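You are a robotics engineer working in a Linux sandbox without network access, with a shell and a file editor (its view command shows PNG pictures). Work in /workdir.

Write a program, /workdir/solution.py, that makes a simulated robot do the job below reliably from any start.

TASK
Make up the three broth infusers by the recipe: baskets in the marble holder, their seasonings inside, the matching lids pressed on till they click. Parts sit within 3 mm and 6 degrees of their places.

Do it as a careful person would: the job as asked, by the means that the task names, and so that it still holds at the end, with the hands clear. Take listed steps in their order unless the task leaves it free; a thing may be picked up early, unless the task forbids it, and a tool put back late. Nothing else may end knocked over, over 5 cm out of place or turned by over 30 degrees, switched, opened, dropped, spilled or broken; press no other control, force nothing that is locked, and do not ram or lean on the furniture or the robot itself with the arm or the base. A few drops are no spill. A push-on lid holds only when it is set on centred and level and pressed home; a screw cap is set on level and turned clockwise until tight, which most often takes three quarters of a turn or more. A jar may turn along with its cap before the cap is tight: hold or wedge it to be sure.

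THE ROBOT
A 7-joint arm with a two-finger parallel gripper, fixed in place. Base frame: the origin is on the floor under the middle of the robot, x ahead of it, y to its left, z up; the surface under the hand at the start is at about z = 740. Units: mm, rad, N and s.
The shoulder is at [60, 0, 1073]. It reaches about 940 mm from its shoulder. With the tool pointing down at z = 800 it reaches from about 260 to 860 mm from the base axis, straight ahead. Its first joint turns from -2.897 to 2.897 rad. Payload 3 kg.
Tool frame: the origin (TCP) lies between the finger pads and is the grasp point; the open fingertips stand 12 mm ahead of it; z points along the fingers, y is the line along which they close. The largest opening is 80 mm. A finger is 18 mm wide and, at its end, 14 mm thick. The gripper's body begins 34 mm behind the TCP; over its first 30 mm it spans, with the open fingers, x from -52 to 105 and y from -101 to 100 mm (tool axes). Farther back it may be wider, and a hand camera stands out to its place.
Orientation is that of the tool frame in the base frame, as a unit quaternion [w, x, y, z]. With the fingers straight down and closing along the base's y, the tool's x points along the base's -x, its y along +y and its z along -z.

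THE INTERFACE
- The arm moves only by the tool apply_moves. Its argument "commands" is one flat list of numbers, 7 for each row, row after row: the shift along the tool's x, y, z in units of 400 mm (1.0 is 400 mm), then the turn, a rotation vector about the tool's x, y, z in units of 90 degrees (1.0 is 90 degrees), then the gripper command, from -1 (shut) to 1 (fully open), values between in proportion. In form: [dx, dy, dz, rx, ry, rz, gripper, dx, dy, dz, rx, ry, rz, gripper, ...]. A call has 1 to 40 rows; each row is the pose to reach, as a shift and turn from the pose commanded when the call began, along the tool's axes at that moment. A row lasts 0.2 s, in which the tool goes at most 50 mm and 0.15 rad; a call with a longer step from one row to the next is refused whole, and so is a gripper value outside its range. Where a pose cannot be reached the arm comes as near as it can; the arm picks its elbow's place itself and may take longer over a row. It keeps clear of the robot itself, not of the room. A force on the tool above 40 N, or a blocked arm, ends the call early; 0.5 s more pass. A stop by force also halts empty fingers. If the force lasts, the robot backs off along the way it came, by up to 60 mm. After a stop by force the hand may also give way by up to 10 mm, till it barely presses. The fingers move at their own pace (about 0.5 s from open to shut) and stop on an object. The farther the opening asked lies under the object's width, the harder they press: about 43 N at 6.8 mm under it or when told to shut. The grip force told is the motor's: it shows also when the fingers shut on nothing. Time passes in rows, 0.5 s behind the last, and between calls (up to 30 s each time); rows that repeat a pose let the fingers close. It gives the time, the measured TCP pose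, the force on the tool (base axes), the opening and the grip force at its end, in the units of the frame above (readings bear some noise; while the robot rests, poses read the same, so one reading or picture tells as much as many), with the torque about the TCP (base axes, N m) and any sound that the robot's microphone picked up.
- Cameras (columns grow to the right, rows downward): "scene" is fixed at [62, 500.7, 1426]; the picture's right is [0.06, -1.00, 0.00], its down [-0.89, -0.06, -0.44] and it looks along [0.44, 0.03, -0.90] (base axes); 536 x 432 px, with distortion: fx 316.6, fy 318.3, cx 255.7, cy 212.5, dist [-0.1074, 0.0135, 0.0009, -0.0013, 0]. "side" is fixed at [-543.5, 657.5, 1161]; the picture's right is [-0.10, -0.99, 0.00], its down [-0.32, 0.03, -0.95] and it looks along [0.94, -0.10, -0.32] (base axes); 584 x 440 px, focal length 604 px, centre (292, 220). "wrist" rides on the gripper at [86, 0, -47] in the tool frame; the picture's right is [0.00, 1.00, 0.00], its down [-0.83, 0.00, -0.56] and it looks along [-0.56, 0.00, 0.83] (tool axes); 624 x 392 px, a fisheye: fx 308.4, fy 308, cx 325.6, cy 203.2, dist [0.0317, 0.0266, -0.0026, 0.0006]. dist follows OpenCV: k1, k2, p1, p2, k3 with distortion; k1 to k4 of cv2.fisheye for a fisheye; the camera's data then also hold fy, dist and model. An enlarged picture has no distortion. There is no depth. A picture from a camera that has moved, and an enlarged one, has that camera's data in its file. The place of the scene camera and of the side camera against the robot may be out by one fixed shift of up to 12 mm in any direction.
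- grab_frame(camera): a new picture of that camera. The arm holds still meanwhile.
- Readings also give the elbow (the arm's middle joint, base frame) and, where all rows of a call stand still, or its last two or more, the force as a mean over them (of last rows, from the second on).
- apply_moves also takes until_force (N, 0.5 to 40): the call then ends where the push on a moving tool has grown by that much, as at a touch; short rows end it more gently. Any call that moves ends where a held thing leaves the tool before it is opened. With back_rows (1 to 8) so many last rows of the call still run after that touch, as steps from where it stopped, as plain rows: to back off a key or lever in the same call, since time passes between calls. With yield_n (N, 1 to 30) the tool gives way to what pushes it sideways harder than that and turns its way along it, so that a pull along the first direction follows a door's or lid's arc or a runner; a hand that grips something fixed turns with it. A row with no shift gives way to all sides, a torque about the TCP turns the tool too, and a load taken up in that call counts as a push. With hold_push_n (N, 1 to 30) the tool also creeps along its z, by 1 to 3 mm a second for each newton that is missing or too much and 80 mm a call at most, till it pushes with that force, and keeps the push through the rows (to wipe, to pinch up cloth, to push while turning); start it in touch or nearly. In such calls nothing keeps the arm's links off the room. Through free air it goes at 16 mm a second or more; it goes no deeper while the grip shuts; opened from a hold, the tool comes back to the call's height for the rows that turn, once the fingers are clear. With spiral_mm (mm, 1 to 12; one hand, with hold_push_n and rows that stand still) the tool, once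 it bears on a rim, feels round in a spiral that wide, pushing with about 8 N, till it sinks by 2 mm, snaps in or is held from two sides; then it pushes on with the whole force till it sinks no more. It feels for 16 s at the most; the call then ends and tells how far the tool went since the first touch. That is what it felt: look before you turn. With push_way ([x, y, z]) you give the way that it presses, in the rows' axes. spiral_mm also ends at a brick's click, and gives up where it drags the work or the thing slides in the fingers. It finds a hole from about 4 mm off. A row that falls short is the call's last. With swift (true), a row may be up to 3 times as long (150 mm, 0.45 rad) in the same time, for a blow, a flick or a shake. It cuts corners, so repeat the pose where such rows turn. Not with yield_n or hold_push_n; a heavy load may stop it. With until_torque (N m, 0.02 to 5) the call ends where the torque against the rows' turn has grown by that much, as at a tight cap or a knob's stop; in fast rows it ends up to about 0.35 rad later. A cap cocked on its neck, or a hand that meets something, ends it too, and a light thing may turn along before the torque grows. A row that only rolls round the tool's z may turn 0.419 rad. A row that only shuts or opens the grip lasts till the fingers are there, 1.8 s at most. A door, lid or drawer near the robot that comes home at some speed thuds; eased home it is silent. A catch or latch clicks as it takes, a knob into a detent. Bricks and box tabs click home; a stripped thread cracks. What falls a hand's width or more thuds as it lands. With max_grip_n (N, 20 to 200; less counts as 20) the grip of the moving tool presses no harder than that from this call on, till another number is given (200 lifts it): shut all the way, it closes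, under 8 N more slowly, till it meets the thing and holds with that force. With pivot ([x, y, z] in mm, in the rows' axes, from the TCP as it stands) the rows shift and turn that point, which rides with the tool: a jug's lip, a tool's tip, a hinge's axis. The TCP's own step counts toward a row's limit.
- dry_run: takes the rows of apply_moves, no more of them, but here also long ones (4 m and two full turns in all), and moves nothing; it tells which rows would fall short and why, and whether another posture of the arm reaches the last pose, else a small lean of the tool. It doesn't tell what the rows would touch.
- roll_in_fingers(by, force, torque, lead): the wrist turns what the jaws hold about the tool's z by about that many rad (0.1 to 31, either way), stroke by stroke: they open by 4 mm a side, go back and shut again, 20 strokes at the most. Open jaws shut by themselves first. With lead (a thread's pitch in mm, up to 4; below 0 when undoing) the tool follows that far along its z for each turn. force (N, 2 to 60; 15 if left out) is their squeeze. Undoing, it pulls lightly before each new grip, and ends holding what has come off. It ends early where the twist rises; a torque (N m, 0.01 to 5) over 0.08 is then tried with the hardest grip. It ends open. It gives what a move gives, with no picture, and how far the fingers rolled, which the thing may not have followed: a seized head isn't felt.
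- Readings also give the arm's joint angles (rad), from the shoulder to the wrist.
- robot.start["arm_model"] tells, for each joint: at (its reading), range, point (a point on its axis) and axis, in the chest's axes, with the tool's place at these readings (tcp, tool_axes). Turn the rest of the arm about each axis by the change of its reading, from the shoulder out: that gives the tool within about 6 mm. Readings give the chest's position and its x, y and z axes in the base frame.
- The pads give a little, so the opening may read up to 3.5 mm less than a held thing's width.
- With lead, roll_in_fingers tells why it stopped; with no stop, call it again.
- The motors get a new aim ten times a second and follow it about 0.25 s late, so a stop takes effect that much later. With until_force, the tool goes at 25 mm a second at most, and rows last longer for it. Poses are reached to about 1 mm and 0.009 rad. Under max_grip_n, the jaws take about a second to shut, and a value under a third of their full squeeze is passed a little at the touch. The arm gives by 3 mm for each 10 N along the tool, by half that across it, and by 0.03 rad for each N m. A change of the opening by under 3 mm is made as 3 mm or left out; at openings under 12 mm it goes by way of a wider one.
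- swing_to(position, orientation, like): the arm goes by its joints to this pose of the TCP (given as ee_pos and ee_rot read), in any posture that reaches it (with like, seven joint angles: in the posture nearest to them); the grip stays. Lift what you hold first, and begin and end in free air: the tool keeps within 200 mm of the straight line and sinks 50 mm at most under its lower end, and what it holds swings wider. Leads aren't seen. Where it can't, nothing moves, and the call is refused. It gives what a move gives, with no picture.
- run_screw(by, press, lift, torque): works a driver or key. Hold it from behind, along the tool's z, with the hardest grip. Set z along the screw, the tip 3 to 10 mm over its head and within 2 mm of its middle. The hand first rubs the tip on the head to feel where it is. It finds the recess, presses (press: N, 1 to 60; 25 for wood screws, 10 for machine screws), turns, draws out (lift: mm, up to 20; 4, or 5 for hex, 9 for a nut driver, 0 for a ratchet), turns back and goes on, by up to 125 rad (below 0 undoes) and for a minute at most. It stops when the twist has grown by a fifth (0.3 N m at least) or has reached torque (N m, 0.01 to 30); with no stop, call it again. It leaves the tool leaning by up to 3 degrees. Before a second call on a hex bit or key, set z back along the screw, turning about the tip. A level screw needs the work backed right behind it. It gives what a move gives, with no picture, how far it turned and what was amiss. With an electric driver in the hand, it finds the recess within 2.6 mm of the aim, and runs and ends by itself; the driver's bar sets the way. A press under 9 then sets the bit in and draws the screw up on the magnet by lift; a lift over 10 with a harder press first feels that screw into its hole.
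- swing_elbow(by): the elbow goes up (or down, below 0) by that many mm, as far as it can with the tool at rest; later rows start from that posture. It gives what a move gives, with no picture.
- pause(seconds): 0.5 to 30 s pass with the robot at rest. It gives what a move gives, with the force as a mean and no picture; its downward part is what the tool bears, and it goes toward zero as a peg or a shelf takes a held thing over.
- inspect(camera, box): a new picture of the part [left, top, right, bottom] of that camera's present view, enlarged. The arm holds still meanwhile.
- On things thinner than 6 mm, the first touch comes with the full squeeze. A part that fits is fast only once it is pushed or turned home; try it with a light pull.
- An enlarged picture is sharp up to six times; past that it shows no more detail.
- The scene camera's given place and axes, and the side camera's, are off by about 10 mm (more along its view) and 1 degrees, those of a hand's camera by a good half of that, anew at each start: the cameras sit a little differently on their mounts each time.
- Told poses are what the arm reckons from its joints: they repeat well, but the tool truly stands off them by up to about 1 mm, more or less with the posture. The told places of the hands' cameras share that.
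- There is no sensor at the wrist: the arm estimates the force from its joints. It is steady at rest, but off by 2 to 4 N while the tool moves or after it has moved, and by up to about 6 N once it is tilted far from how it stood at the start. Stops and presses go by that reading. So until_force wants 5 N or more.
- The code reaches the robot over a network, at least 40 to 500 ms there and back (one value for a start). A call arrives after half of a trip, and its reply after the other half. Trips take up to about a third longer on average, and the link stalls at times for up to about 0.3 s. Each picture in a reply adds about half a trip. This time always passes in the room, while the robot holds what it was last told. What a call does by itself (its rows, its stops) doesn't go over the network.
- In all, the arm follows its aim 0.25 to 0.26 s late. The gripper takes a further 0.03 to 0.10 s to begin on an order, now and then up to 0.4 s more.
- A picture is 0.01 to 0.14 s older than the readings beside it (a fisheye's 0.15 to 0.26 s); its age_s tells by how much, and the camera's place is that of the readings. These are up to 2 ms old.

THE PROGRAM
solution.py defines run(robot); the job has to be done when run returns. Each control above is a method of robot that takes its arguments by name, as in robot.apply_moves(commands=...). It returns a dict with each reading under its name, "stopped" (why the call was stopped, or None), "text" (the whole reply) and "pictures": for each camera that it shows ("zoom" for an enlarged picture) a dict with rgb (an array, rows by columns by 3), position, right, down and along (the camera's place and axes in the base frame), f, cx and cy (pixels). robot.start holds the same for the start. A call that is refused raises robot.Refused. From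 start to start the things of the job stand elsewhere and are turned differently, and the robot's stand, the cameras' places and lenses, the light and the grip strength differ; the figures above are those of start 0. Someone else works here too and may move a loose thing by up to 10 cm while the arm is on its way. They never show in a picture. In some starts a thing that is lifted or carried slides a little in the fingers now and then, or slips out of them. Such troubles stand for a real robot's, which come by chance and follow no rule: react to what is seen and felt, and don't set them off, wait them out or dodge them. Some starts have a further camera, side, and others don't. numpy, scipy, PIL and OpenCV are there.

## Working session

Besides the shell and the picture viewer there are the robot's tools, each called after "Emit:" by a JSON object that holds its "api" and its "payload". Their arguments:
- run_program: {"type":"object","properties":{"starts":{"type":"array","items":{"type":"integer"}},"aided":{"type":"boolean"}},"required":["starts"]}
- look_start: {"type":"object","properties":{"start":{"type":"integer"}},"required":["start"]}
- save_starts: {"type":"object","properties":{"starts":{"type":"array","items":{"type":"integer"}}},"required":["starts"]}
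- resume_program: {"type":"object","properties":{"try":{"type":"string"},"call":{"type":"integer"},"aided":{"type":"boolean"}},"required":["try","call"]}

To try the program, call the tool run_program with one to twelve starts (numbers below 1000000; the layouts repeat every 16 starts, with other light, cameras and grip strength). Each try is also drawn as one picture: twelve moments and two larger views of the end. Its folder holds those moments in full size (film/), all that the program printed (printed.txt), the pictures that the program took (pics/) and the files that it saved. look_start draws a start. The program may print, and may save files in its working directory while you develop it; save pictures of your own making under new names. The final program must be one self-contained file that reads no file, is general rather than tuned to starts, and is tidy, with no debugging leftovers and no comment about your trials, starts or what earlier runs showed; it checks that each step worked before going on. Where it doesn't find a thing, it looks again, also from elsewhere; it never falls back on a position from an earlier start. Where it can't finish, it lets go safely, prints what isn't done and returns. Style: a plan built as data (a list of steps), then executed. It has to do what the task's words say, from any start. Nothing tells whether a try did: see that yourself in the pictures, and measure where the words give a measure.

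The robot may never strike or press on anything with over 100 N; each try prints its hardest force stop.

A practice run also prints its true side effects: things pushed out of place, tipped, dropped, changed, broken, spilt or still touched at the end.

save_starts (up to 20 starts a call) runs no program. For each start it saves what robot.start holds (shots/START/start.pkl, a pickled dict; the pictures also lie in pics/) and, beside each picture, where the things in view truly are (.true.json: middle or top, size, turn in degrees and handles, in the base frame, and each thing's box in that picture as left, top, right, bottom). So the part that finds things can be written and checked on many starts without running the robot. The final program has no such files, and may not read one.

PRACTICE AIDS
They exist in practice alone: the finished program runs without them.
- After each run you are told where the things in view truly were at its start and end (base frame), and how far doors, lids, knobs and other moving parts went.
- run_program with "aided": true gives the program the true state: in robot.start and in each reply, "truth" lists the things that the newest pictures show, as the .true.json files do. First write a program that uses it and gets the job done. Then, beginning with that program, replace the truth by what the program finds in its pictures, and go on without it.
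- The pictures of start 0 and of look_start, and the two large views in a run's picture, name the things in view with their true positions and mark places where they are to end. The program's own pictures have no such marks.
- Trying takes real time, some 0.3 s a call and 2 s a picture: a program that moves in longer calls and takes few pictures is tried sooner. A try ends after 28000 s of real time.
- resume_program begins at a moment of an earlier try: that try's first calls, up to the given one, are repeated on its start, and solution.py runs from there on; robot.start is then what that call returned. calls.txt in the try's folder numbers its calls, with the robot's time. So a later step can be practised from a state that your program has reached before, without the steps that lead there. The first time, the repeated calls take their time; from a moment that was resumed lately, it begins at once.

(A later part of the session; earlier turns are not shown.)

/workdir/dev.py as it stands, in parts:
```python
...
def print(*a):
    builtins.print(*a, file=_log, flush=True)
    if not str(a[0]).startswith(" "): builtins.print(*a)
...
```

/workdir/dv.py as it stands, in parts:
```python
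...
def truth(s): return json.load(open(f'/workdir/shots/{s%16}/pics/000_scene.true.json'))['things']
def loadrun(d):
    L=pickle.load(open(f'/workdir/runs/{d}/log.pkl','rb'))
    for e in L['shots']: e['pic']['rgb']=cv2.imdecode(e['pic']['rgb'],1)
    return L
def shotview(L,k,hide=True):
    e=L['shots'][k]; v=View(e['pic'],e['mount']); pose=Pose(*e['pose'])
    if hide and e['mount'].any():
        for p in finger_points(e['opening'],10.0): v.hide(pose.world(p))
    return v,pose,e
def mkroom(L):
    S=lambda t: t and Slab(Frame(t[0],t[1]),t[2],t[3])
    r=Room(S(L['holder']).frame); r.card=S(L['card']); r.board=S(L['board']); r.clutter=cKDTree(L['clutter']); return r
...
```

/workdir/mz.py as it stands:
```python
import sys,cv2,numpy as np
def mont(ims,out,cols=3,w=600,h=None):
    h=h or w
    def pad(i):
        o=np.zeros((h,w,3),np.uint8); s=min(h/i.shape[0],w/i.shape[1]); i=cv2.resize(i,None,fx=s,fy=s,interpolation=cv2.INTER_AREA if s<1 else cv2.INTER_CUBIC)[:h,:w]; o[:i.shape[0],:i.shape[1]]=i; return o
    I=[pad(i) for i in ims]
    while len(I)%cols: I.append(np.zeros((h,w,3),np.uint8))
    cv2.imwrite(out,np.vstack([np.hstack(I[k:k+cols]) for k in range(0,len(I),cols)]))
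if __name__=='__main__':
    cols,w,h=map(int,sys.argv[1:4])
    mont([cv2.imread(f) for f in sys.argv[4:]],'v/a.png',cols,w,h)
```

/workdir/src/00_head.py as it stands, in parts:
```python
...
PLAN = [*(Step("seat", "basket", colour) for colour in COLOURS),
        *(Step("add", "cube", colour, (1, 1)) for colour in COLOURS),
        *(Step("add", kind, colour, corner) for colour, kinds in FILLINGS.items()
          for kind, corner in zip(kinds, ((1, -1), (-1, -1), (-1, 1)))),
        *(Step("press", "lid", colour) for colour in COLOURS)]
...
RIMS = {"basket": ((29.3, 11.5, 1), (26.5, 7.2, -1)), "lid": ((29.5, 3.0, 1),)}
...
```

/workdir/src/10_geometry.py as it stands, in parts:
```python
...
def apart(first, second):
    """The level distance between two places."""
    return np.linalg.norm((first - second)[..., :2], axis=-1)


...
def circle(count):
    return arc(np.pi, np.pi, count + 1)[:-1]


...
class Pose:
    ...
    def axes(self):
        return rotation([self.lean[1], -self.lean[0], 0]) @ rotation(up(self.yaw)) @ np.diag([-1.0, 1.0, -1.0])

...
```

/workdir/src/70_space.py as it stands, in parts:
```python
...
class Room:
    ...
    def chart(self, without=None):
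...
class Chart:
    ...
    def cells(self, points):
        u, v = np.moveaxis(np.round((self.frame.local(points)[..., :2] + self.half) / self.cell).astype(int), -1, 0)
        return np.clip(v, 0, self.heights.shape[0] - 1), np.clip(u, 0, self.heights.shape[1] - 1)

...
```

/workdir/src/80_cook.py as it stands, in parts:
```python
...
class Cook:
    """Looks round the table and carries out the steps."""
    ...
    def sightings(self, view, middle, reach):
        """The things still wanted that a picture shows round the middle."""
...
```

Emit:
{"api": "run_program", "payload": {"starts": [0,3,6,7,8,9,10,12,13,15]}}

```text
start 0: the program ran to its end; ended at 512 s after 282 calls; force stops 0; side effects: none; picture: runs/054_start0/film.png
truly, at the start (base frame, mm): yellow infuser basket middle [595.0, 444.0, 767.0], turned -42.0 degrees; bouillon cube middle [227.0, 835.0, 759.0], turned -78.0 degrees; ginger chunk middle [205.0, 753.0, 760.0], turned -65.0 degrees; lime chunk middle [184.0, 671.0, 761.0], turned -52.0 degrees; spring onion chunk middle [72.0, 744.0, 760.0], turned -39.0 degrees; red infuser basket middle [674.0, 530.0, 767.0], turned -40.0 degrees; bouillon cube middle [257.0, 784.0, 759.0], turned -76.0 degrees; small peeled clove middle [123.0, 774.0, 760.0], turned -63.0 degrees; lemongrass chunk middle [132.0, 641.0, 759.0], turned -50.0 degrees; red cherry pepper middle [236.0, 701.0, 760.0], turned -37.0 degrees; green infuser basket middle [412.0, 410.0, 767.0], turned -74.0 degrees; bouillon cube middle [288.0, 732.0, 759.0], turned -74.0 degrees; carrot chunk middle [154.0, 723.0, 759.0], turned -61.0 degrees; mushroom cap middle [102.0, 692.0, 760.0], turned -48.0 degrees; small shallot middle [175.0, 805.0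, 760.0], turned -85.0 degrees; yellow infuser lid middle [761.0, 466.0, 755.0], turned -21.0 degrees
truly, at the end (base frame, mm): yellow infuser basket middle [370.0, 657.0, 777.0], turned -34.0 degrees; bouillon cube middle [383.0, 656.0, 761.0], turned -140.0 degrees; ginger chunk middle [353.0, 659.0, 765.0], turned -96.0 degrees; lime chunk middle [367.0, 671.0, 759.0], turned 95.0 degrees; spring onion chunk middle [362.0, 641.0, 764.0], turned -49.0 degrees; red infuser basket middle [436.0, 592.0, 777.0], turned -41.0 degrees; bouillon cube middle [447.0, 592.0, 761.0], turned -42.0 degrees; small peeled clove middle [439.0, 611.0, 765.0], turned 130.0 degrees; lemongrass chunk middle [423.0, 591.0, 761.0], turned -143.0 degrees; red cherry pepper middle [430.0, 575.0, 764.0], turned -107.0 degrees; green infuser basket middle [501.0, 527.0, 777.0], turned -75.0 degrees; bouillon cube middle [514.0, 526.0, 761.0], turned -65.0 degrees; carrot chunk middle [503.0, 541.0, 772.0], turned -57.0 degrees; mushroom cap middle [486.0, 516.0, 764.0], turned -57.0 degrees; small shallot middle [495.0, 532.0, 762.0], turned -51.0 degrees; yellow infuser lid middle [370.0, 657.0, 813.0], turned -21.0 degrees

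start 3: the program ran to its end; ended at 531 s after 281 calls; force stops 0; side effects: none; picture: runs/054_start3/film.png
truly, at the start (base frame, mm): yellow infuser basket middle [578.0, 454.0, 767.0], turned -47.0 degrees; bouillon cube middle [221.0, 836.0, 759.0], turned -69.0 degrees; ginger chunk middle [212.0, 752.0, 760.0], turned -56.0 degrees; lime chunk middle [203.0, 667.0, 761.0], turned -43.0 degrees; spring onion chunk middle [81.0, 723.0, 760.0], turned -30.0 degrees; red infuser basket middle [654.0, 502.0, 767.0], turned -58.0 degrees; bouillon cube middle [259.0, 789.0, 759.0], turned -67.0 degrees; small peeled clove middle [128.0, 761.0, 760.0], turned -54.0 degrees; lemongrass chunk middle [156.0, 630.0, 759.0], turned -41.0 degrees; red cherry pepper middle [249.0, 704.0, 760.0], turned -28.0 degrees; green infuser basket middle [410.0, 317.0, 767.0], turned -21.0 degrees; bouillon cube middle [296.0, 742.0, 759.0], turned -65.0 degrees; carrot chunk middle [165.0, 714.0, 759.0], turned -52.0 degrees; mushroom cap middle [118.0, 676.0, 760.0], turned -39.0 degrees; small shallot middle [174.0, 798.0, 760.0], turned -76.0 degrees; yellow infuser lid middle [756.0, 463.0, 755.0], turned -26.0 degrees
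truly, at the end (base frame, mm): yellow infuser basket middle [370.0, 656.0, 777.0], turned -46.0 degrees; bouillon cube middle [366.0, 642.0, 761.0], turned 20.0 degrees; ginger chunk middle [354.0, 663.0, 770.0], turned -116.0 degrees; lime chunk middle [367.0, 668.0, 759.0], turned 70.0 degrees; spring onion chunk middle [381.0, 653.0, 764.0], turned -71.0 degrees; red infuser basket middle [436.0, 591.0, 777.0], turned -59.0 degrees; bouillon cube middle [447.0, 590.0, 761.0], turned -51.0 degrees; small peeled clove middle [443.0, 608.0, 765.0], turned -177.0 degrees; lemongrass chunk middle [429.0, 602.0, 765.0], turned 3.0 degrees; red cherry pepper middle [420.0, 585.0, 762.0], turned 164.0 degrees; green infuser basket middle [501.0, 526.0, 777.0], turned -37.0 degrees; bouillon cube middle [511.0, 526.0, 761.0], turned -65.0 degrees; carrot chunk middle [495.0, 540.0, 764.0], turned -133.0 degrees; mushroom cap middle [485.0, 521.0, 777.0], turned -41.0 degrees; small shallot middle [488.0, 522.0, 762.0], turned -39.0 degrees; yellow infuser lid middle [370.0, 656.0, 813.0], turned -26.0 degrees

start 6: the program ran to its end; ended at 213 s after 113 calls; force stops 0; side effects: none; picture: runs/054_start6/film.png
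truly, at the start (base frame, mm): yellow infuser basket middle [581.0, 429.0, 767.0], turned -56.0 degrees; bouillon cube middle [222.0, 834.0, 759.0], turned -64.0 degrees; ginger chunk middle [221.0, 749.0, 760.0], turned -51.0 degrees; lime chunk middle [220.0, 664.0, 761.0], turned -38.0 degrees; spring onion chunk middle [93.0, 709.0, 760.0], turned -25.0 degrees; red infuser basket middle [660.0, 528.0, 767.0], turned -35.0 degrees; bouillon cube middle [264.0, 791.0, 759.0], turned -62.0 degrees; small peeled clove middle [136.0, 751.0, 760.0], turned -49.0 degrees; lemongrass chunk middle [176.0, 623.0, 759.0], turned -36.0 degrees; red cherry pepper middle [263.0, 706.0, 760.0], turned -23.0 degrees; green infuser basket middle [383.0, 414.0, 767.0], turned -50.0 degrees; bouillon cube middle [306.0, 748.0, 759.0], turned -60.0 degrees; carrot chunk middle [178.0, 707.0, 759.0], turned -47.0 degrees; mushroom cap middle [135.0, 666.0, 760.0], turned -34.0 degrees; small shallot middle [179.0, 792.0, 760.0], turned -71.0 degrees; yellow infuser lid middle [768.0, 494.0, 755.0], turned -35.0 degrees
truly, at the end (base frame, mm): yellow infuser basket middle [370.0, 657.0, 777.0], turned -56.0 degrees; bouillon cube middle [380.0, 658.0, 761.0], turned -165.0 degrees; ginger chunk middle [221.0, 749.0, 760.0], turned -51.0 degrees; lime chunk middle [220.0, 664.0, 761.0], turned -38.0 degrees; spring onion chunk middle [93.0, 709.0, 760.0], turned -25.0 degrees; red infuser basket middle [436.0, 591.0, 777.0], turned -48.0 degrees; bouillon cube middle [446.0, 591.0, 761.0], turned -72.0 degrees; small peeled clove middle [136.0, 751.0, 760.0], turned -49.0 degrees; lemongrass chunk middle [176.0, 623.0, 759.0], turned -36.0 degrees; red cherry pepper middle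 [263.0, 706.0, 760.0], turned -23.0 degrees; green infuser basket middle [501.0, 527.0, 777.0], turned -65.0 degrees; bouillon cube middle [511.0, 525.0, 761.0], turned -67.0 degrees; carrot chunk middle [178.0, 707.0, 759.0], turned -47.0 degrees; mushroom cap middle [135.0, 666.0, 760.0], turned -34.0 degrees; small shallot middle [179.0, 792.0, 760.0], turned -71.0 degrees; yellow infuser lid middle [768.0, 494.0, 755.0], turned -35.0 degrees
Could not add the spring onion of the yellow infuser: no room to grip the spring onion.
Could not add the spring onion of the yellow infuser: no room to grip the spring onion.
Could not add the spring onion of the yellow infuser: no room to grip the spring onion.
Could not add the spring onion of the yellow infuser: no room to grip the spring onion.
Could not add the spring onion of the yellow infuser: no room to grip the spring onion.
Not done: add the spring onion of the yellow infuser.
Not done: add the lime of the yellow infuser.
Not done: add the ginger of the yellow infuser.
Not done: add the chilli of the red infuser.
Not done: add the lemongrass of the red infuser.
Not done: add the garlic of the red infuser.
Not done: add the shallot of the green infuser.
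Not done: add the mushroom of the green infuser.
Not done: add the carrot of the green infuser.
Not done: press the lid of the green infuser.
Not done: press the lid of the red infuser.
Not done: press the lid of the yellow infuser.

start 7: the program ran to its end; ended at 499 s after 275 calls; force stops 0; side effects: none; picture: runs/054_start7/film.png
truly, at the start (base frame, mm): yellow infuser basket middle [585.0, 428.0, 767.0], turned -44.0 degrees; bouillon cube middle [221.0, 829.0, 759.0], turned -69.0 degrees; ginger chunk middle [212.0, 745.0, 760.0], turned -56.0 degrees; lime chunk middle [204.0, 660.0, 761.0], turned -43.0 degrees; spring onion chunk middle [81.0, 715.0, 760.0], turned -30.0 degrees; red infuser basket middle [681.0, 537.0, 767.0], turned -35.0 degrees; bouillon cube middle [259.0, 782.0, 759.0], turned -67.0 degrees; small peeled clove middle [128.0, 753.0, 760.0], turned -54.0 degrees; lemongrass chunk middle [157.0, 622.0, 759.0], turned -41.0 degrees; red cherry pepper middle [250.0, 698.0, 760.0], turned -28.0 degrees; green infuser basket middle [433.0, 318.0, 767.0], turned -39.0 degrees; bouillon cube middle [297.0, 736.0, 759.0], turned -65.0 degrees; carrot chunk middle [166.0, 706.0, 759.0], turned -52.0 degrees; mushroom cap middle [119.0, 669.0, 760.0], turned -39.0 degrees; small shallot middle [174.0, 791.0, 760.0], turned -76.0 degrees; yellow infuser lid middle [739.0, 471.0, 755.0], turned -42.0 degrees
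truly, at the end (base frame, mm): yellow infuser basket middle [370.0, 657.0, 777.0], turned -43.0 degrees; bouillon cube middle [385.0, 662.0, 761.0], turned -150.0 degrees; ginger chunk middle [367.0, 672.0, 765.0], turned -131.0 degrees; lime chunk middle [359.0, 656.0, 763.0], turned -41.0 degrees; spring onion chunk middle [373.0, 646.0, 762.0], turned 49.0 degrees; red infuser basket middle [435.0, 592.0, 777.0], turned -50.0 degrees; bouillon cube middle [449.0, 591.0, 761.0], turned -50.0 degrees; small peeled clove middle [441.0, 610.0, 764.0], turned 135.0 degrees; lemongrass chunk middle [422.0, 602.0, 761.0], turned 56.0 degrees; red cherry pepper middle [440.0, 576.0, 764.0], turned -19.0 degrees; green infuser basket middle [501.0, 527.0, 777.0], turned -39.0 degrees; bouillon cube middle [515.0, 527.0, 761.0], turned -155.0 degrees; carrot chunk middle [503.0, 541.0, 774.0], turned -52.0 degrees; mushroom cap middle [486.0, 533.0, 762.0], turned 119.0 degrees; small shallot middle [499.0, 515.0, 763.0], turned -128.0 degrees; yellow infuser lid middle [370.0, 657.0, 813.0], turned -42.0 degrees

start 8: the program ran to its end; ended at 622 s after 286 calls; force stops 0; side effects: none; picture: runs/054_start8/film.png
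truly, at the start (base frame, mm): yellow infuser basket middle [584.0, 434.0, 767.0], turned -51.0 degrees; bouillon cube middle [212.0, 840.0, 759.0], turned -59.0 degrees; ginger chunk middle [217.0, 756.0, 760.0], turned -46.0 degrees; lime chunk middle [223.0, 671.0, 761.0], turned -33.0 degrees; spring onion chunk middle [93.0, 705.0, 760.0], turned -20.0 degrees; red infuser basket middle [695.0, 565.0, 767.0], turned -41.0 degrees; bouillon cube middle [257.0, 800.0, 759.0], turned -57.0 degrees; small peeled clove middle [133.0, 750.0, 760.0], turned -44.0 degrees; lemongrass chunk middle [183.0, 626.0, 759.0], turned -31.0 degrees; red cherry pepper middle [262.0, 716.0, 760.0], turned -18.0 degrees; green infuser basket middle [369.0, 379.0, 767.0], turned -49.0 degrees; bouillon cube middle [302.0, 761.0, 759.0], turned -55.0 degrees; carrot chunk middle [178.0, 710.0, 759.0], turned -42.0 degrees; mushroom cap middle [138.0, 665.0, 760.0], turned -29.0 degrees; small shallot middle [172.0, 795.0, 760.0], turned -66.0 degrees; yellow infuser lid middle [756.0, 434.0, 755.0], turned -14.0 degrees
truly, at the end (base frame, mm): yellow infuser basket middle [371.0, 657.0, 777.0], turned -50.0 degrees; bouillon cube middle [381.0, 656.0, 761.0], turned -107.0 degrees; ginger chunk middle [368.0, 671.0, 766.0], turned -115.0 degrees; lime chunk middle [359.0, 660.0, 763.0], turned -50.0 degrees; spring onion chunk middle [367.0, 639.0, 764.0], turned -8.0 degrees; red infuser basket middle [436.0, 592.0, 777.0], turned -35.0 degrees; bouillon cube middle [448.0, 592.0, 761.0], turned -53.0 degrees; small peeled clove middle [454.0, 593.0, 776.0], turned -106.0 degrees; lemongrass chunk middle [430.0, 604.0, 765.0], turned 16.0 degrees; red cherry pepper middle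 [419.0, 587.0, 762.0], turned 127.0 degrees; green infuser basket middle [501.0, 527.0, 777.0], turned -49.0 degrees; bouillon cube middle [516.0, 522.0, 761.0], turned -53.0 degrees; carrot chunk middle [507.0, 540.0, 764.0], turned -81.0 degrees; mushroom cap middle [486.0, 537.0, 764.0], turned 48.0 degrees; small shallot middle [493.0, 520.0, 763.0], turned -131.0 degrees; yellow infuser lid middle [371.0, 657.0, 813.0], turned -14.0 degrees

start 9: the program ran to its end; ended at 459 s after 162 calls; force stops 0; side effects: none; picture: runs/054_start9/film.png
truly, at the start (base frame, mm): yellow infuser basket middle [580.0, 448.0, 767.0], turned -51.0 degrees; bouillon cube middle [204.0, 835.0, 759.0], turned -64.0 degrees; ginger chunk middle [203.0, 750.0, 760.0], turned -51.0 degrees; lime chunk middle [202.0, 665.0, 761.0], turned -38.0 degrees; spring onion chunk middle [75.0, 709.0, 760.0], turned -25.0 degrees; red infuser basket middle [623.0, 592.0, 767.0], turned -17.0 degrees; bouillon cube middle [246.0, 792.0, 759.0], turned -62.0 degrees; small peeled clove middle [118.0, 751.0, 760.0], turned -49.0 degrees; lemongrass chunk middle [159.0, 623.0, 759.0], turned -36.0 degrees; red cherry pepper middle [245.0, 707.0, 760.0], turned -23.0 degrees; green infuser basket middle [447.0, 313.0, 767.0], turned -10.0 degrees; bouillon cube middle [288.0, 749.0, 759.0], turned -60.0 degrees; carrot chunk middle [160.0, 708.0, 759.0], turned -47.0 degrees; mushroom cap middle [117.0, 666.0, 760.0], turned -34.0 degrees; small shallot middle [161.0, 793.0, 760.0], turned -71.0 degrees; yellow infuser lid middle [714.0, 466.0, 755.0], turned -74.0 degrees
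truly, at the end (base frame, mm): yellow infuser basket middle [580.0, 448.0, 767.0], turned -51.0 degrees; bouillon cube middle [204.0, 835.0, 759.0], turned -64.0 degrees; ginger chunk middle [203.0, 750.0, 760.0], turned -51.0 degrees; lime chunk middle [202.0, 665.0, 761.0], turned -38.0 degrees; spring onion chunk middle [75.0, 709.0, 760.0], turned -25.0 degrees; red infuser basket middle [623.0, 592.0, 767.0], turned -17.0 degrees; bouillon cube middle [246.0, 792.0, 759.0], turned -62.0 degrees; small peeled clove middle [118.0, 751.0, 760.0], turned -49.0 degrees; lemongrass chunk middle [159.0, 623.0, 759.0], turned -36.0 degrees; red cherry pepper middle [245.0, 707.0, 760.0], turned -23.0 degrees; green infuser basket middle [501.0, 525.0, 777.0], turned -9.0 degrees; bouillon cube middle [288.0, 749.0, 759.0], turned -60.0 degrees; carrot chunk middle [160.0, 708.0, 759.0], turned -47.0 degrees; mushroom cap middle [117.0, 666.0, 760.0], turned -34.0 degrees; small shallot middle [161.0, 793.0, 760.0], turned -71.0 degrees; yellow infuser lid middle [714.0, 466.0, 755.0], turned -74.0 degrees
Could not seat the basket of the red infuser: the basket can't be made out from close by.
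Could not seat the basket of the red infuser: the basket can't be made out from close by.
Could not seat the basket of the red infuser: the basket can't be made out from close by.
Could not seat the basket of the red infuser: the basket can't be made out from close by.
Could not seat the basket of the red infuser: the basket can't be made out from close by.
Not done: seat the basket of the red infuser.
Not done: seat the basket of the yellow infuser.
Not done: add the cube of the green infuser.
Not done: add the cube of the red infuser.
Not done: add the cube of the yellow infuser.
Not done: add the spring onion of the yellow infuser.
Not done: add the lime of the yellow infuser.
Not done: add the ginger of the yellow infuser.
Not done: add the chilli of the red infuser.
Not done: add the lemongrass of the red infuser.
Not done: add the garlic of the red infuser.
Not done: add the shallot of the green infuser.
Not done: add the mushroom of the green infuser.
Not done: add the carrot of the green infuser.
Not done: press the lid of the green infuser.
Not done: press the lid of the red infuser.
Not done: press the lid of the yellow infuser.

start 10: the program ran to its end; ended at 284 s after 133 calls; force stops 0; side effects: none; picture: runs/054_start10/film.png
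truly, at the start (base frame, mm): yellow infuser basket middle [581.0, 457.0, 767.0], turned -50.0 degrees; bouillon cube middle [182.0, 838.0, 759.0], turned -59.0 degrees; ginger chunk middle [187.0, 753.0, 760.0], turned -46.0 degrees; lime chunk middle [192.0, 668.0, 761.0], turned -33.0 degrees; spring onion chunk middle [63.0, 702.0, 760.0], turned -20.0 degrees; red infuser basket middle [668.0, 590.0, 767.0], turned -25.0 degrees; bouillon cube middle [227.0, 798.0, 759.0], turned -57.0 degrees; small peeled clove middle [102.0, 747.0, 760.0], turned -44.0 degrees; lemongrass chunk middle [153.0, 623.0, 759.0], turned -31.0 degrees; red cherry pepper middle [232.0, 713.0, 760.0], turned -18.0 degrees; green infuser basket middle [406.0, 433.0, 767.0], turned -16.0 degrees; bouillon cube middle [272.0, 758.0, 759.0], turned -55.0 degrees; carrot chunk middle [147.0, 708.0, 759.0], turned -42.0 degrees; mushroom cap middle [108.0, 663.0, 760.0], turned -29.0 degrees; small shallot middle [142.0, 793.0, 760.0], turned -66.0 degrees; yellow infuser lid middle [712.0, 432.0, 755.0], turned -57.0 degrees
truly, at the end (base frame, mm): yellow infuser basket middle [581.0, 457.0, 767.0], turned -50.0 degrees; bouillon cube middle [182.0, 838.0, 759.0], turned -59.0 degrees; ginger chunk middle [187.0, 753.0, 760.0], turned -46.0 degrees; lime chunk middle [192.0, 668.0, 761.0], turned -33.0 degrees; spring onion chunk middle [63.0, 702.0, 760.0], turned -20.0 degrees; red infuser basket middle [668.0, 590.0, 767.0], turned -25.0 degrees; bouillon cube middle [227.0, 798.0, 759.0], turned -57.0 degrees; small peeled clove middle [102.0, 747.0, 760.0], turned -44.0 degrees; lemongrass chunk middle [153.0, 623.0, 759.0], turned -31.0 degrees; red cherry pepper middle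 [232.0, 713.0, 760.0], turned -18.0 degrees; green infuser basket middle [500.0, 526.0, 777.0], turned -16.0 degrees; bouillon cube middle [272.0, 758.0, 759.0], turned -55.0 degrees; carrot chunk middle [147.0, 708.0, 759.0], turned -42.0 degrees; mushroom cap middle [108.0, 663.0, 760.0], turned -29.0 degrees; small shallot middle [142.0, 793.0, 760.0], turned -66.0 degrees; yellow infuser lid middle [712.0, 432.0, 755.0], turned -57.0 degrees
Could not seat the basket of the red infuser: the basket can't be made out from close by.
Could not seat the basket of the red infuser: the basket can't be made out from close by.
Could not seat the basket of the red infuser: the basket can't be made out from close by.
Could not seat the basket of the red infuser: the basket can't be made out from close by.
Could not seat the basket of the red infuser: the basket can't be made out from close by.
Not done: seat the basket of the red infuser.
Not done: seat the basket of the yellow infuser.
Not done: add the cube of the green infuser.
Not done: add the cube of the red infuser.
Not done: add the cube of the yellow infuser.
Not done: add the spring onion of the yellow infuser.
Not done: add the lime of the yellow infuser.
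Not done: add the ginger of the yellow infuser.
Not done: add the chilli of the red infuser.
Not done: add the lemongrass of the red infuser.
Not done: add the garlic of the red infuser.
Not done: add the shallot of the green infuser.
Not done: add the mushroom of the green infuser.
Not done: add the carrot of the green infuser.
Not done: press the lid of the green infuser.
Not done: press the lid of the red infuser.
Not done: press the lid of the yellow infuser.

start 12: the program ran to its end; ended at 534 s after 293 calls; force stops 0; side effects: none; picture: runs/054_start12/film.png
truly, at the start (base frame, mm): yellow infuser basket middle [566.0, 451.0, 767.0], turned -43.0 degrees; bouillon cube middle [163.0, 839.0, 759.0], turned -59.0 degrees; ginger chunk middle [170.0, 755.0, 760.0], turned -46.0 degrees; lime chunk middle [176.0, 670.0, 761.0], turned -33.0 degrees; spring onion chunk middle [46.0, 703.0, 760.0], turned -20.0 degrees; red infuser basket middle [703.0, 563.0, 767.0], turned -51.0 degrees; bouillon cube middle [209.0, 800.0, 759.0], turned -57.0 degrees; small peeled clove middle [85.0, 748.0, 760.0], turned -44.0 degrees; lemongrass chunk middle [137.0, 624.0, 759.0], turned -31.0 degrees; red cherry pepper middle [215.0, 715.0, 760.0], turned -18.0 degrees; green infuser basket middle [458.0, 362.0, 767.0], turned -62.0 degrees; bouillon cube middle [254.0, 761.0, 759.0], turned -55.0 degrees; carrot chunk middle [130.0, 709.0, 759.0], turned -42.0 degrees; mushroom cap middle [91.0, 663.0, 760.0], turned -29.0 degrees; small shallot middle [124.0, 793.0, 760.0], turned -66.0 degrees; yellow infuser lid middle [763.0, 468.0, 755.0], turned -12.0 degrees
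truly, at the end (base frame, mm): yellow infuser basket middle [370.0, 657.0, 777.0], turned -43.0 degrees; bouillon cube middle [382.0, 655.0, 761.0], turned -141.0 degrees; ginger chunk middle [373.0, 664.0, 776.0], turned -127.0 degrees; lime chunk middle [365.0, 669.0, 759.0], turned 69.0 degrees; spring onion chunk middle [364.0, 639.0, 764.0], turned -50.0 degrees; red infuser basket middle [435.0, 592.0, 777.0], turned -79.0 degrees; bouillon cube middle [448.0, 588.0, 761.0], turned -57.0 degrees; small peeled clove middle [439.0, 599.0, 763.0], turned -126.0 degrees; lemongrass chunk middle [421.0, 599.0, 762.0], turned 62.0 degrees; red cherry pepper middle [431.0, 581.0, 763.0], turned 53.0 degrees; green infuser basket middle [501.0, 526.0, 777.0], turned -61.0 degrees; bouillon cube middle [515.0, 526.0, 761.0], turned -55.0 degrees; carrot chunk middle [505.0, 540.0, 764.0], turned -57.0 degrees; mushroom cap middle [484.0, 533.0, 764.0], turned 69.0 degrees; small shallot middle [504.0, 508.0, 762.0], turned -158.0 degrees; yellow infuser lid middle [370.0, 657.0, 813.0], turned -12.0 degrees
Could not seat the basket of the red infuser: stopped in row 4: the held thing left the tool; the commanded pose is now the measured one.

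start 13: the program ran to its end; ended at 622 s after 290 calls; force stops 0; side effects: none; picture: runs/054_start13/film.png
truly, at the start (base frame, mm): yellow infuser basket middle [568.0, 440.0, 767.0], turned -42.0 degrees; bouillon cube middle [226.0, 854.0, 759.0], turned -78.0 degrees; ginger chunk middle [205.0, 772.0, 760.0], turned -65.0 degrees; lime chunk middle [183.0, 690.0, 761.0], turned -52.0 degrees; spring onion chunk middle [71.0, 763.0, 760.0], turned -39.0 degrees; red infuser basket middle [637.0, 488.0, 767.0], turned -52.0 degrees; bouillon cube middle [256.0, 802.0, 759.0], turned -76.0 degrees; small peeled clove middle [123.0, 793.0, 760.0], turned -63.0 degrees; lemongrass chunk middle [131.0, 659.0, 759.0], turned -50.0 degrees; red cherry pepper middle [235.0, 720.0, 760.0], turned -37.0 degrees; green infuser basket middle [527.0, 373.0, 767.0], turned -44.0 degrees; bouillon cube middle [287.0, 750.0, 759.0], turned -74.0 degrees; carrot chunk middle [153.0, 741.0, 759.0], turned -61.0 degrees; mushroom cap middle [101.0, 711.0, 760.0], turned -48.0 degrees; small shallot middle [174.0, 823.0, 760.0], turned -85.0 degrees; yellow infuser lid middle [741.0, 555.0, 755.0], turned -65.0 degrees
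truly, at the end (base frame, mm): yellow infuser basket middle [370.0, 656.0, 777.0], turned -44.0 degrees; bouillon cube middle [381.0, 656.0, 761.0], turned -151.0 degrees; ginger chunk middle [371.0, 673.0, 763.0], turned 51.0 degrees; lime chunk middle [357.0, 665.0, 763.0], turned -179.0 degrees; spring onion chunk middle [360.0, 641.0, 764.0], turned -73.0 degrees; red infuser basket middle [435.0, 592.0, 777.0], turned -51.0 degrees; bouillon cube middle [447.0, 589.0, 761.0], turned -50.0 degrees; small peeled clove middle [433.0, 601.0, 783.0], turned -139.0 degrees; lemongrass chunk middle [435.0, 601.0, 765.0], turned -46.0 degrees; red cherry pepper middle [419.0, 586.0, 762.0], turned 149.0 degrees; green infuser basket middle [501.0, 527.0, 777.0], turned -43.0 degrees; bouillon cube middle [513.0, 528.0, 761.0], turned -60.0 degrees; carrot chunk middle [500.0, 541.0, 765.0], turned -53.0 degrees; mushroom cap middle [503.0, 511.0, 762.0], turned 95.0 degrees; small shallot middle [483.0, 530.0, 762.0], turned -116.0 degrees; yellow infuser lid middle [370.0, 656.0, 813.0], turned -155.0 degrees

start 15: the program ran to its end; ended at 600 s after 292 calls; force stops 0; side effects: none; picture: runs/054_start15/film.png
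truly, at the start (base frame, mm): yellow infuser basket middle [716.0, -92.0, 767.0], turned -78.0 degrees; bouillon cube middle [785.0, 449.0, 759.0], turned -103.0 degrees; ginger chunk middle [730.0, 385.0, 760.0], turned -90.0 degrees; lime chunk middle [675.0, 320.0, 761.0], turned -77.0 degrees; spring onion chunk middle [606.0, 435.0, 760.0], turned -64.0 degrees; red infuser basket middle [864.0, -63.0, 767.0], turned -117.0 degrees; bouillon cube middle [790.0, 389.0, 759.0], turned -101.0 degrees; small peeled clove middle [665.0, 439.0, 760.0], turned -88.0 degrees; lemongrass chunk middle [615.0, 315.0, 759.0], turned -75.0 degrees; red cherry pepper middle [735.0, 325.0, 760.0], turned -62.0 degrees; green infuser basket middle [556.0, -85.0, 767.0], turned -96.0 degrees; bouillon cube middle [795.0, 330.0, 759.0], turned -99.0 degrees; carrot chunk middle [670.0, 380.0, 759.0], turned -86.0 degrees; mushroom cap middle [611.0, 375.0, 760.0], turned -73.0 degrees; small shallot middle [725.0, 444.0, 760.0], turned -110.0 degrees; yellow infuser lid middle [843.0, -212.0, 755.0], turned -67.0 degrees
truly, at the end (base frame, mm): yellow infuser basket middle [726.0, 203.0, 777.0], turned -72.0 degrees; bouillon cube middle [735.0, 193.0, 761.0], turned -164.0 degrees; ginger chunk middle [725.0, 206.0, 771.0], turned 179.0 degrees; lime chunk middle [734.0, 214.0, 759.0], turned -39.0 degrees; spring onion chunk middle [710.0, 195.0, 764.0], turned -70.0 degrees; red infuser basket middle [726.0, 110.0, 777.0], turned -132.0 degrees; bouillon cube middle [736.0, 100.0, 761.0], turned -96.0 degrees; small peeled clove middle [741.0, 115.0, 764.0], turned -9.0 degrees; lemongrass chunk middle [722.0, 126.0, 762.0], turned 16.0 degrees; red cherry pepper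 middle [718.0, 101.0, 763.0], turned -23.0 degrees; green infuser basket middle [727.0, 18.0, 777.0], turned -97.0 degrees; bouillon cube middle [732.0, 12.0, 761.0], turned -101.0 degrees; carrot chunk middle [734.0, 11.0, 779.0], turned 7.0 degrees; mushroom cap middle [737.0, 31.0, 764.0], turned -99.0 degrees; small shallot middle [713.0, 30.0, 762.0], turned -147.0 degrees; yellow infuser lid middle [726.0, 203.0, 813.0], turned -68.0 degrees
Could not seat the basket of the yellow infuser: stopped in row 14: the held thing left the tool; the commanded pose is now the measured one.
```

```bash
cd /workdir
cat t24.py dv.py lg.sh; ./lg.sh 054_start10 'basket of the red' 'zzz' 24 | cut -c1-200
```

```text
from dv import *
import sys
L=loadrun(sys.argv[1]); ks=list(map(int,sys.argv[2:]))
ims=[]
for k in ks:
    im=u8(L['shots'][k]['pic']['rgb'].astype('f4'),1.3); cv2.putText(im,str(k),(5,20),0,.7,(0,255,255),2); ims.append(im)
mont(ims,'v/a.png',2 if len(ks)<7 else 3,624 if len(ks)<7 else 500,392 if len(ks)<7 else 314)
import glob,json,pickle
for f in sorted(glob.glob('/workdir/src/*.py')): exec(compile(open(f).read(),f,'exec'))
from mz import mont
np.set_printoptions(precision=2,suppress=True,linewidth=170)
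def loadpic(f):
    p=json.load(open(f[:-4]+'.json')); p={k:(np.array(v) if isinstance(v,list) else v) for k,v in p.items()}; p['rgb']=cv2.imread(f)[...,::-1].copy(); return p
def u8(c,g=1.0): return np.clip(np.nan_to_num(c)*g,0,255).astype('u1')[...,::-1].copy()
def truth(s): return json.load(open(f'/workdir/shots/{s%16}/pics/000_scene.true.json'))['things']
def loadrun(d):
    L=pickle.load(open(f'/workdir/runs/{d}/log.pkl','rb'))
    for e in L['shots']: e['pic']['rgb']=cv2.imdecode(e['pic']['rgb'],1)
    return L
def shotview(L,k,hide=True):
    e=L['shots'][k]; v=View(e['pic'],e['mount']); pose=Pose(*e['pose'])
    if hide and e['mount'].any():
        for p in finger_points(e['opening'],10.0): v.hide(pose.world(p))
    return v,pose,e
def mkroom(L):
    S=lambda t: t and Slab(Frame(t[0],t[1]),t[2],t[3])
    r=Room(S(L['holder']).frame); r.card=S(L['card']); r.board=S(L['board']); r.clutter=cKDTree(L['clutter']); return r
def dots(im,px,col,z=2):
    for p in px: cv2.circle(im,(int(round((p[0]+.5)*z)),int(round((p[1]+.5)*z))),1,col,-1)
def big(v,z=2,g=1.3,raw=True): return cv2.resize(u8(v.picture['rgb'].astype('f4') if raw else v.rgb,g),None,fx=z,fy=z,interpolation=cv2.INTER_CUBIC)
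def old_board_views():
    cal=pickle.load(open('/workdir/cal6.pkl','rb'))
    for s in (2,3,4,6,9,10):
        L={e['tag']:e for e in pickle.load(open(f'/workdir/runs/006_start{s}/log.pkl','rb'))}; m,o,a=cal[s]; H=Frame(o,a)
        V={t:View(e['pic'],m) for t,e in L.items() if 'dist' in e['pic']}
        for t,v in V.items():
            for P in finger_points(80): v.hide(Pose(*L[t]['aim']).world(P))
        w=np.median([np.nanmedian(V[t+'f'].colours(H.world([[[u,v,0] for u in (-132,-46,46,132) for v in range(-28,40,4)]])),(0,1)) for t in ('c0','c1','c2','c3','c4','c5')],0)
        for tag in ('bd','bn'): yield s,tag,V[tag],w,H
def garlic(s): return np.array([t['centre'] for t in truth(s) if 'clove' in t['name']][0])
#!/bin/sh
# lg.sh RUN 'from' 'to' : condensed log
sed -n "/$2/,/$3/p" runs/$1/log.txt | sed -e 's/\] \[[-0-9. ]*\]\( stopped.*\| heard.*\|\)$/]\1/' -e "s/{'until_force': \([0-9]*\).0}/uf\1/" -e "s/{'max_grip_n': \([0-9]*\).0}/mg\1/" -e 's/ {} / /' -e 's/  */ /g' -e 's/; the commanded.*//' | cut -c1-150 | head -${4:-40}
 == seat the basket of the red infuser cpu 16
 40 t81 8 j80 [621.3 584.2 879.4] err [-0.4 -0.6 -0.2] y2.47 l0.55 o79.6 g0 [ 0. 0. -1.]
 41 look 15
 42 t87 23 j76 [668.9 588.3 837.7] err [ 0.3 -0. 0.6] y0.55 l0.30 o75.7 g0 [ 1. 1. -0.]
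 43 look 16
 44 t92 19 j80 [624.2 579.8 879.4] err [-0.1 0.5 -0.2] y2.50 l0.53 o79.6 g0 [ 2. -0. -0.]
 45 t94 5 j80 [621.8 578.8 879.2] err [-0.1 -0. -0.4] y2.61 l0.54 o79.6 g0 [ 0. -1. 1.]
 46 look 17
 47 t99 19 j76 [666.5 587.8 880.5] err [ 0.4 -0.3 1.3] y0.65 l0.30 o75.7 g0 [ 2. -0. -0.]
 48 t100 5 j76 [668.9 588.4 836.3] err [ 0.3 -0.2 -0.8] y0.55 l0.30 o75.7 g0 [ 1. -0. -1.]
 49 look 18
 50 t106 19 j80 [623.9 580.4 879.2] err [-0.6 0.8 -0.4] y2.50 l0.53 o79.6 g0 [ 1. 2. -1.]
 51 t107 5 j80 [622.4 578.5 880.2] err [ 0.3 -0.6 0.6] y2.60 l0.56 o79.6 g0 [-0. 1. 0.]
 52 look 19
 53 t112 19 j76 [665.4 588.3 879.4] err [-0.6 0.4 -0.8] y0.65 l0.29 o75.7 g0 [-1. 0. -0.]
 54 t114 5 j76 [669.4 588.7 837.5] err [1. 0.2 0.4] y0.54 l0.30 o75.7 g0 [ 1. 0. -2.]
 55 look 20
Could not seat the basket of the red infuser: the basket can't be made out from close by.
 56 t115 1 j76 [669.3 588.6 840. ] err [-0.1 -0.1 0. ] y0.54 l0.30 o75.7 g0 [ 1. 0. -1.]
 57 t120 20 j80 [618.9 574.1 873.6] err [-1. -0. -0.3] y2.51 l0.53 o79.6 g0 [ 1. 0. -1.]
 58 t122 5 j80 [621.9 579.3 879.9] err [0.1 0.2 0.3] y2.60 l0.55 o79.6 g0 [0. 1. 0.]
 59 look 21
 60 t127 19 j76 [666.4 588. 879.3] err [ 0.3 -0. -0.6] y0.65 l0.30 o75.7 g0 [ 2. 0. -2.]
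 61 t129 5 j76 [668.7 587.8 837. ] err [ 0.1 -0.7 -0.1] y0.55 l0.30 o75.7 g0 [ 2. 0. -1.]
```

```bash
cd /workdir && python t24.py 054_start10 15 16 && cat > t42.py <<'EOF'
from dv import *
import sys
L=loadrun(sys.argv[1]); r=mkroom(L); ch=r.chart()
H=ch.heights; im=cv2.applyColorMap(np.clip((H-740)*1.0,0,255).astype('u1'),cv2.COLORMAP_VIRIDIS)
im[(H>740)&(H<780)]=(120,120,120)
P=r.clutter.data
for p in P[np.argsort(P[:,2])]:
    a,b=ch.cells(p); im[a,b]=(0,int(np.clip((p[2]-740)*2,0,255)),255)
for t in truth(int(sys.argv[1].split('start')[1])):
    a,b=ch.cells(np.array(t['centre'])); cv2.circle(im,(int(b),int(a)),int(t['size'][0]/4),(255,255,255),1)
cv2.imwrite('v/b.png',cv2.resize(im[::-1][40:400,50:650],None,fx=1.6,fy=1.6,interpolation=cv2.INTER_NEAREST))
EOF
python t42.py 054_start6; ./lg.sh 054_start6 'spring onion' 'zzz' 8
```

```text
 == add the spring onion of the yellow infuser cpu 25
Could not add the spring onion of the yellow infuser: no room to grip the spring onion.
 108 t208 1 j80 [307.3 639.7 881.6] err [0. 0. 0.1] y2.20 l0.35 o79.7 g0 [ 1. 1. -1.]
Could not add the spring onion of the yellow infuser: no room to grip the spring onion.
 109 t209 1 j80 [307.3 639.7 881.6] err [0. 0. 0.] y2.20 l0.35 o79.7 g0 [ 1. 1. -1.]
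Could not add the spring onion of the yellow infuser: no room to grip the spring onion.
 110 t210 1 j80 [307.3 639.7 881.6] err [0. 0. 0.] y2.20 l0.35 o79.7 g0 [ 1. 1. -1.]
Could not add the spring onion of the yellow infuser: no room to grip the spring onion.
```

View /workdir/v/a.png

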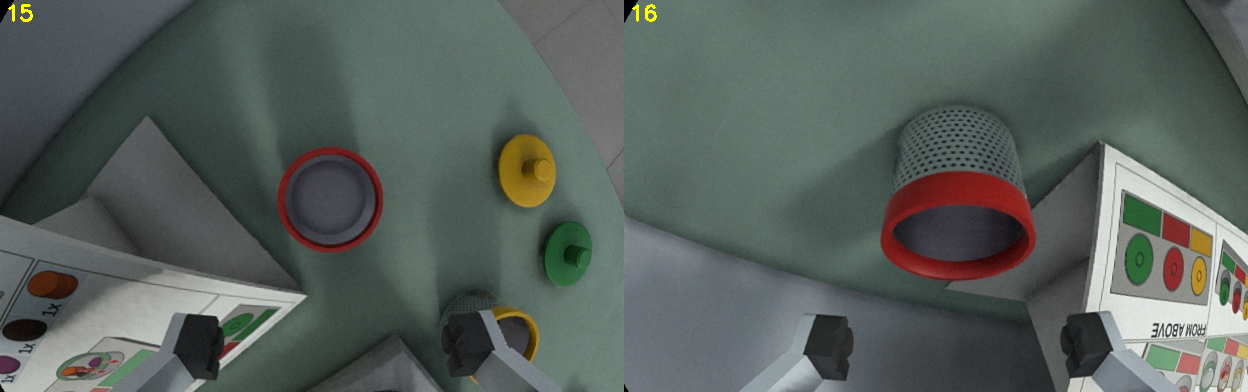

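View /workdir/v/b.png

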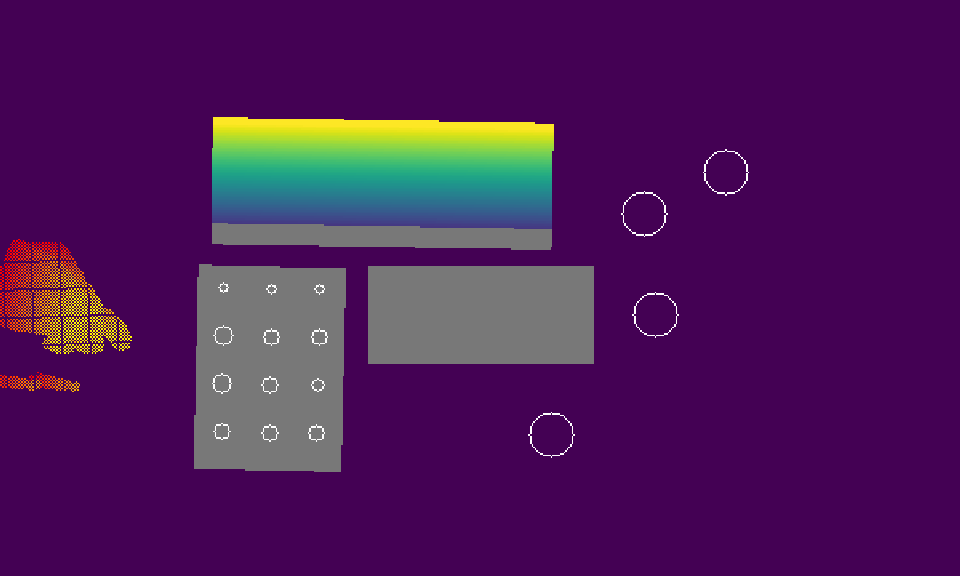

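```bash
cd /workdir && cat > t43.py <<'EOF'
from dv import *
import sys
run=sys.argv[1]; L=loadrun(run); r=mkroom(L); S=int(run.split('start')[1])
c=Cook.__new__(Cook); c.room=r; c.wanted=[(s.kind, s.colour if s.kind in RIMS else "") for s in PLAN]
T=truth(S)
def near(p):
    t=min(T,key=lambda t:apart(np.array(t['centre']),p)); return t['name'],round(apart(np.array(t['centre']),p),1),t['yaw']
for k in map(int,sys.argv[2:]):
    v,pose,e=shotview(L,k); c.white=e['white']
    mid=v.at+v.axes[:,2]*(740-v.at[2])/v.axes[2,2]
    print('shot',k,e['step'],mid.round())
    for t in c.sightings(v,mid,260): print('   ',t.name,t.at.round(1),round(np.degrees(t.heading)),round(t.misfit,2),near(t.at))
EOF
grep -n 'look\|==' runs/054_start6/log.txt | tr '\n' ' ' | cut -c1-900; echo; python t43.py 054_start6 8 9 10 11 | grep -v "lid\|basket"
```

```text
2:  2 look 0 4:  4 look 1 6:  6 look 2 8:  8 look 3 10:  10 look 4 12:  12 look 5 14:  14 look 6 16:  16 look 7 19:  19 look 8 21:  21 look 9 23:  23 look 10 25:  25 look 11 26:  == seat the basket of the green infuser cpu 17 28:  27 look 12 35:  34 look 13 43:  40 look 14 45:  == seat the basket of the red infuser cpu 18 47:  42 look 15 53:  48 look 16 62:  55 look 17 64:  == seat the basket of the yellow infuser cpu 19 66:  57 look 18 72:  63 look 19 80:  69 look 20 82:  == add the cube of the green infuser cpu 21 84:  71 look 21 94:  81 look 22 97:  == add the cube of the red infuser cpu 23 99:  83 look 23 109:  93 look 24 112:  == add the cube of the yellow infuser cpu 24 114:  95 look 25 126:  107 look 26 129:  == add the spring onion of the yellow infuser cpu 25 

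shot 8  [518. 301. 740.]
shot 9  [654. 437. 740.]
shot 10  [165. 739. 740.]
    ('cube', '') [305.7 748.4 759.5] 123 1.61 ('bouillon cube', np.float64(0.5), -60.0)
    ('cube', '') [263.8 791.8 759.5] 36 1.74 ('bouillon cube', np.float64(0.8), -62.0)
    ('cube', '') [221.7 835.2 759.5] 114 1.66 ('bouillon cube', np.float64(1.3), -64.0)
    ('ginger', '') [220.1 749.8 759.5] 129 1.78 ('ginger chunk', np.float64(1.2), -51.0)
    ('lime', '') [218.2 664.  760.5] 144 2.3 ('lime chunk', np.float64(1.8), -38.0)
    ('spring onion', '') [ 91.  709.3 759.5] 156 1.78 ('spring onion chunk', np.float64(2.0), -25.0)
    ('garlic', '') [134.7 751.5 759.5] 126 0.85 ('small peeled clove', np.float64(1.4), -49.0)
    ('lemongrass', '') [176.4 622.3 759.5] 144 1.24 ('lemongrass chunk', np.float64(0.8), -36.0)
    ('chilli', '') [261.9 706.5 760.5] 162 2.25 ('red cherry pepper', np.float64(1.2), -23.0)
    ('carrot', '') [177.4 707.4 759.5] 114 2.45 ('carrot chunk', np.float64(0.7), -47.0)
    ('mushroom', '') [134.6 666.7 760. ] 117 0.9 ('mushroom cap', np.float64(0.8), -34.0)
    ('shallot', '') [178.4 793.  760. ] 108 1.03 ('small shallot', np.float64(1.2), -71.0)
shot 11  [ 62. 771. 740.]
    ('cube', '') [306.1 748.5 759.5] 27 1.69 ('bouillon cube', np.float64(0.5), -60.0)
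    ('cube', '') [264.1 791.7 759.5] 27 1.77 ('bouillon cube', np.float64(0.7), -62.0)
    ('cube', '') [222.2 834.9 759.5] 114 1.76 ('bouillon cube', np.float64(1.0), -64.0)
    ('ginger', '') [220.3 750.2 759.5] 126 1.87 ('ginger chunk', np.float64(1.4), -51.0)
    ('lime', '') [217.4 664.2 760.5] 141 3.37 ('lime chunk', np.float64(2.6), -38.0)
    ('spring onion', '') [ 92.5 709.2 759.5] 156 1.68 ('spring onion chunk', np.float64(0.5), -25.0)
    ('garlic', '') [134.5 751.9 759.5] 129 0.79 ('small peeled clove', np.float64(1.8), -49.0)
    ('lemongrass', '') [176.7 622.5 759.5] 141 1.49 ('lemongrass chunk', np.float64(0.9), -36.0)
    ('chilli', '') [261.8 706.7 760.5] 162 2.57 ('red cherry pepper', np.float64(1.4), -23.0)
    ('carrot', '') [178.1 707.6 759.5] 111 2.54 ('carrot chunk', np.float64(0.6), -47.0)
    ('mushroom', '') [133.6 666.8 760. ] 144 0.95 ('mushroom cap', np.float64(1.6), -34.0)
    ('shallot', '') [178.2 793.2 760. ] 108 1.23 ('small shallot', np.float64(1.5), -71.0)
```

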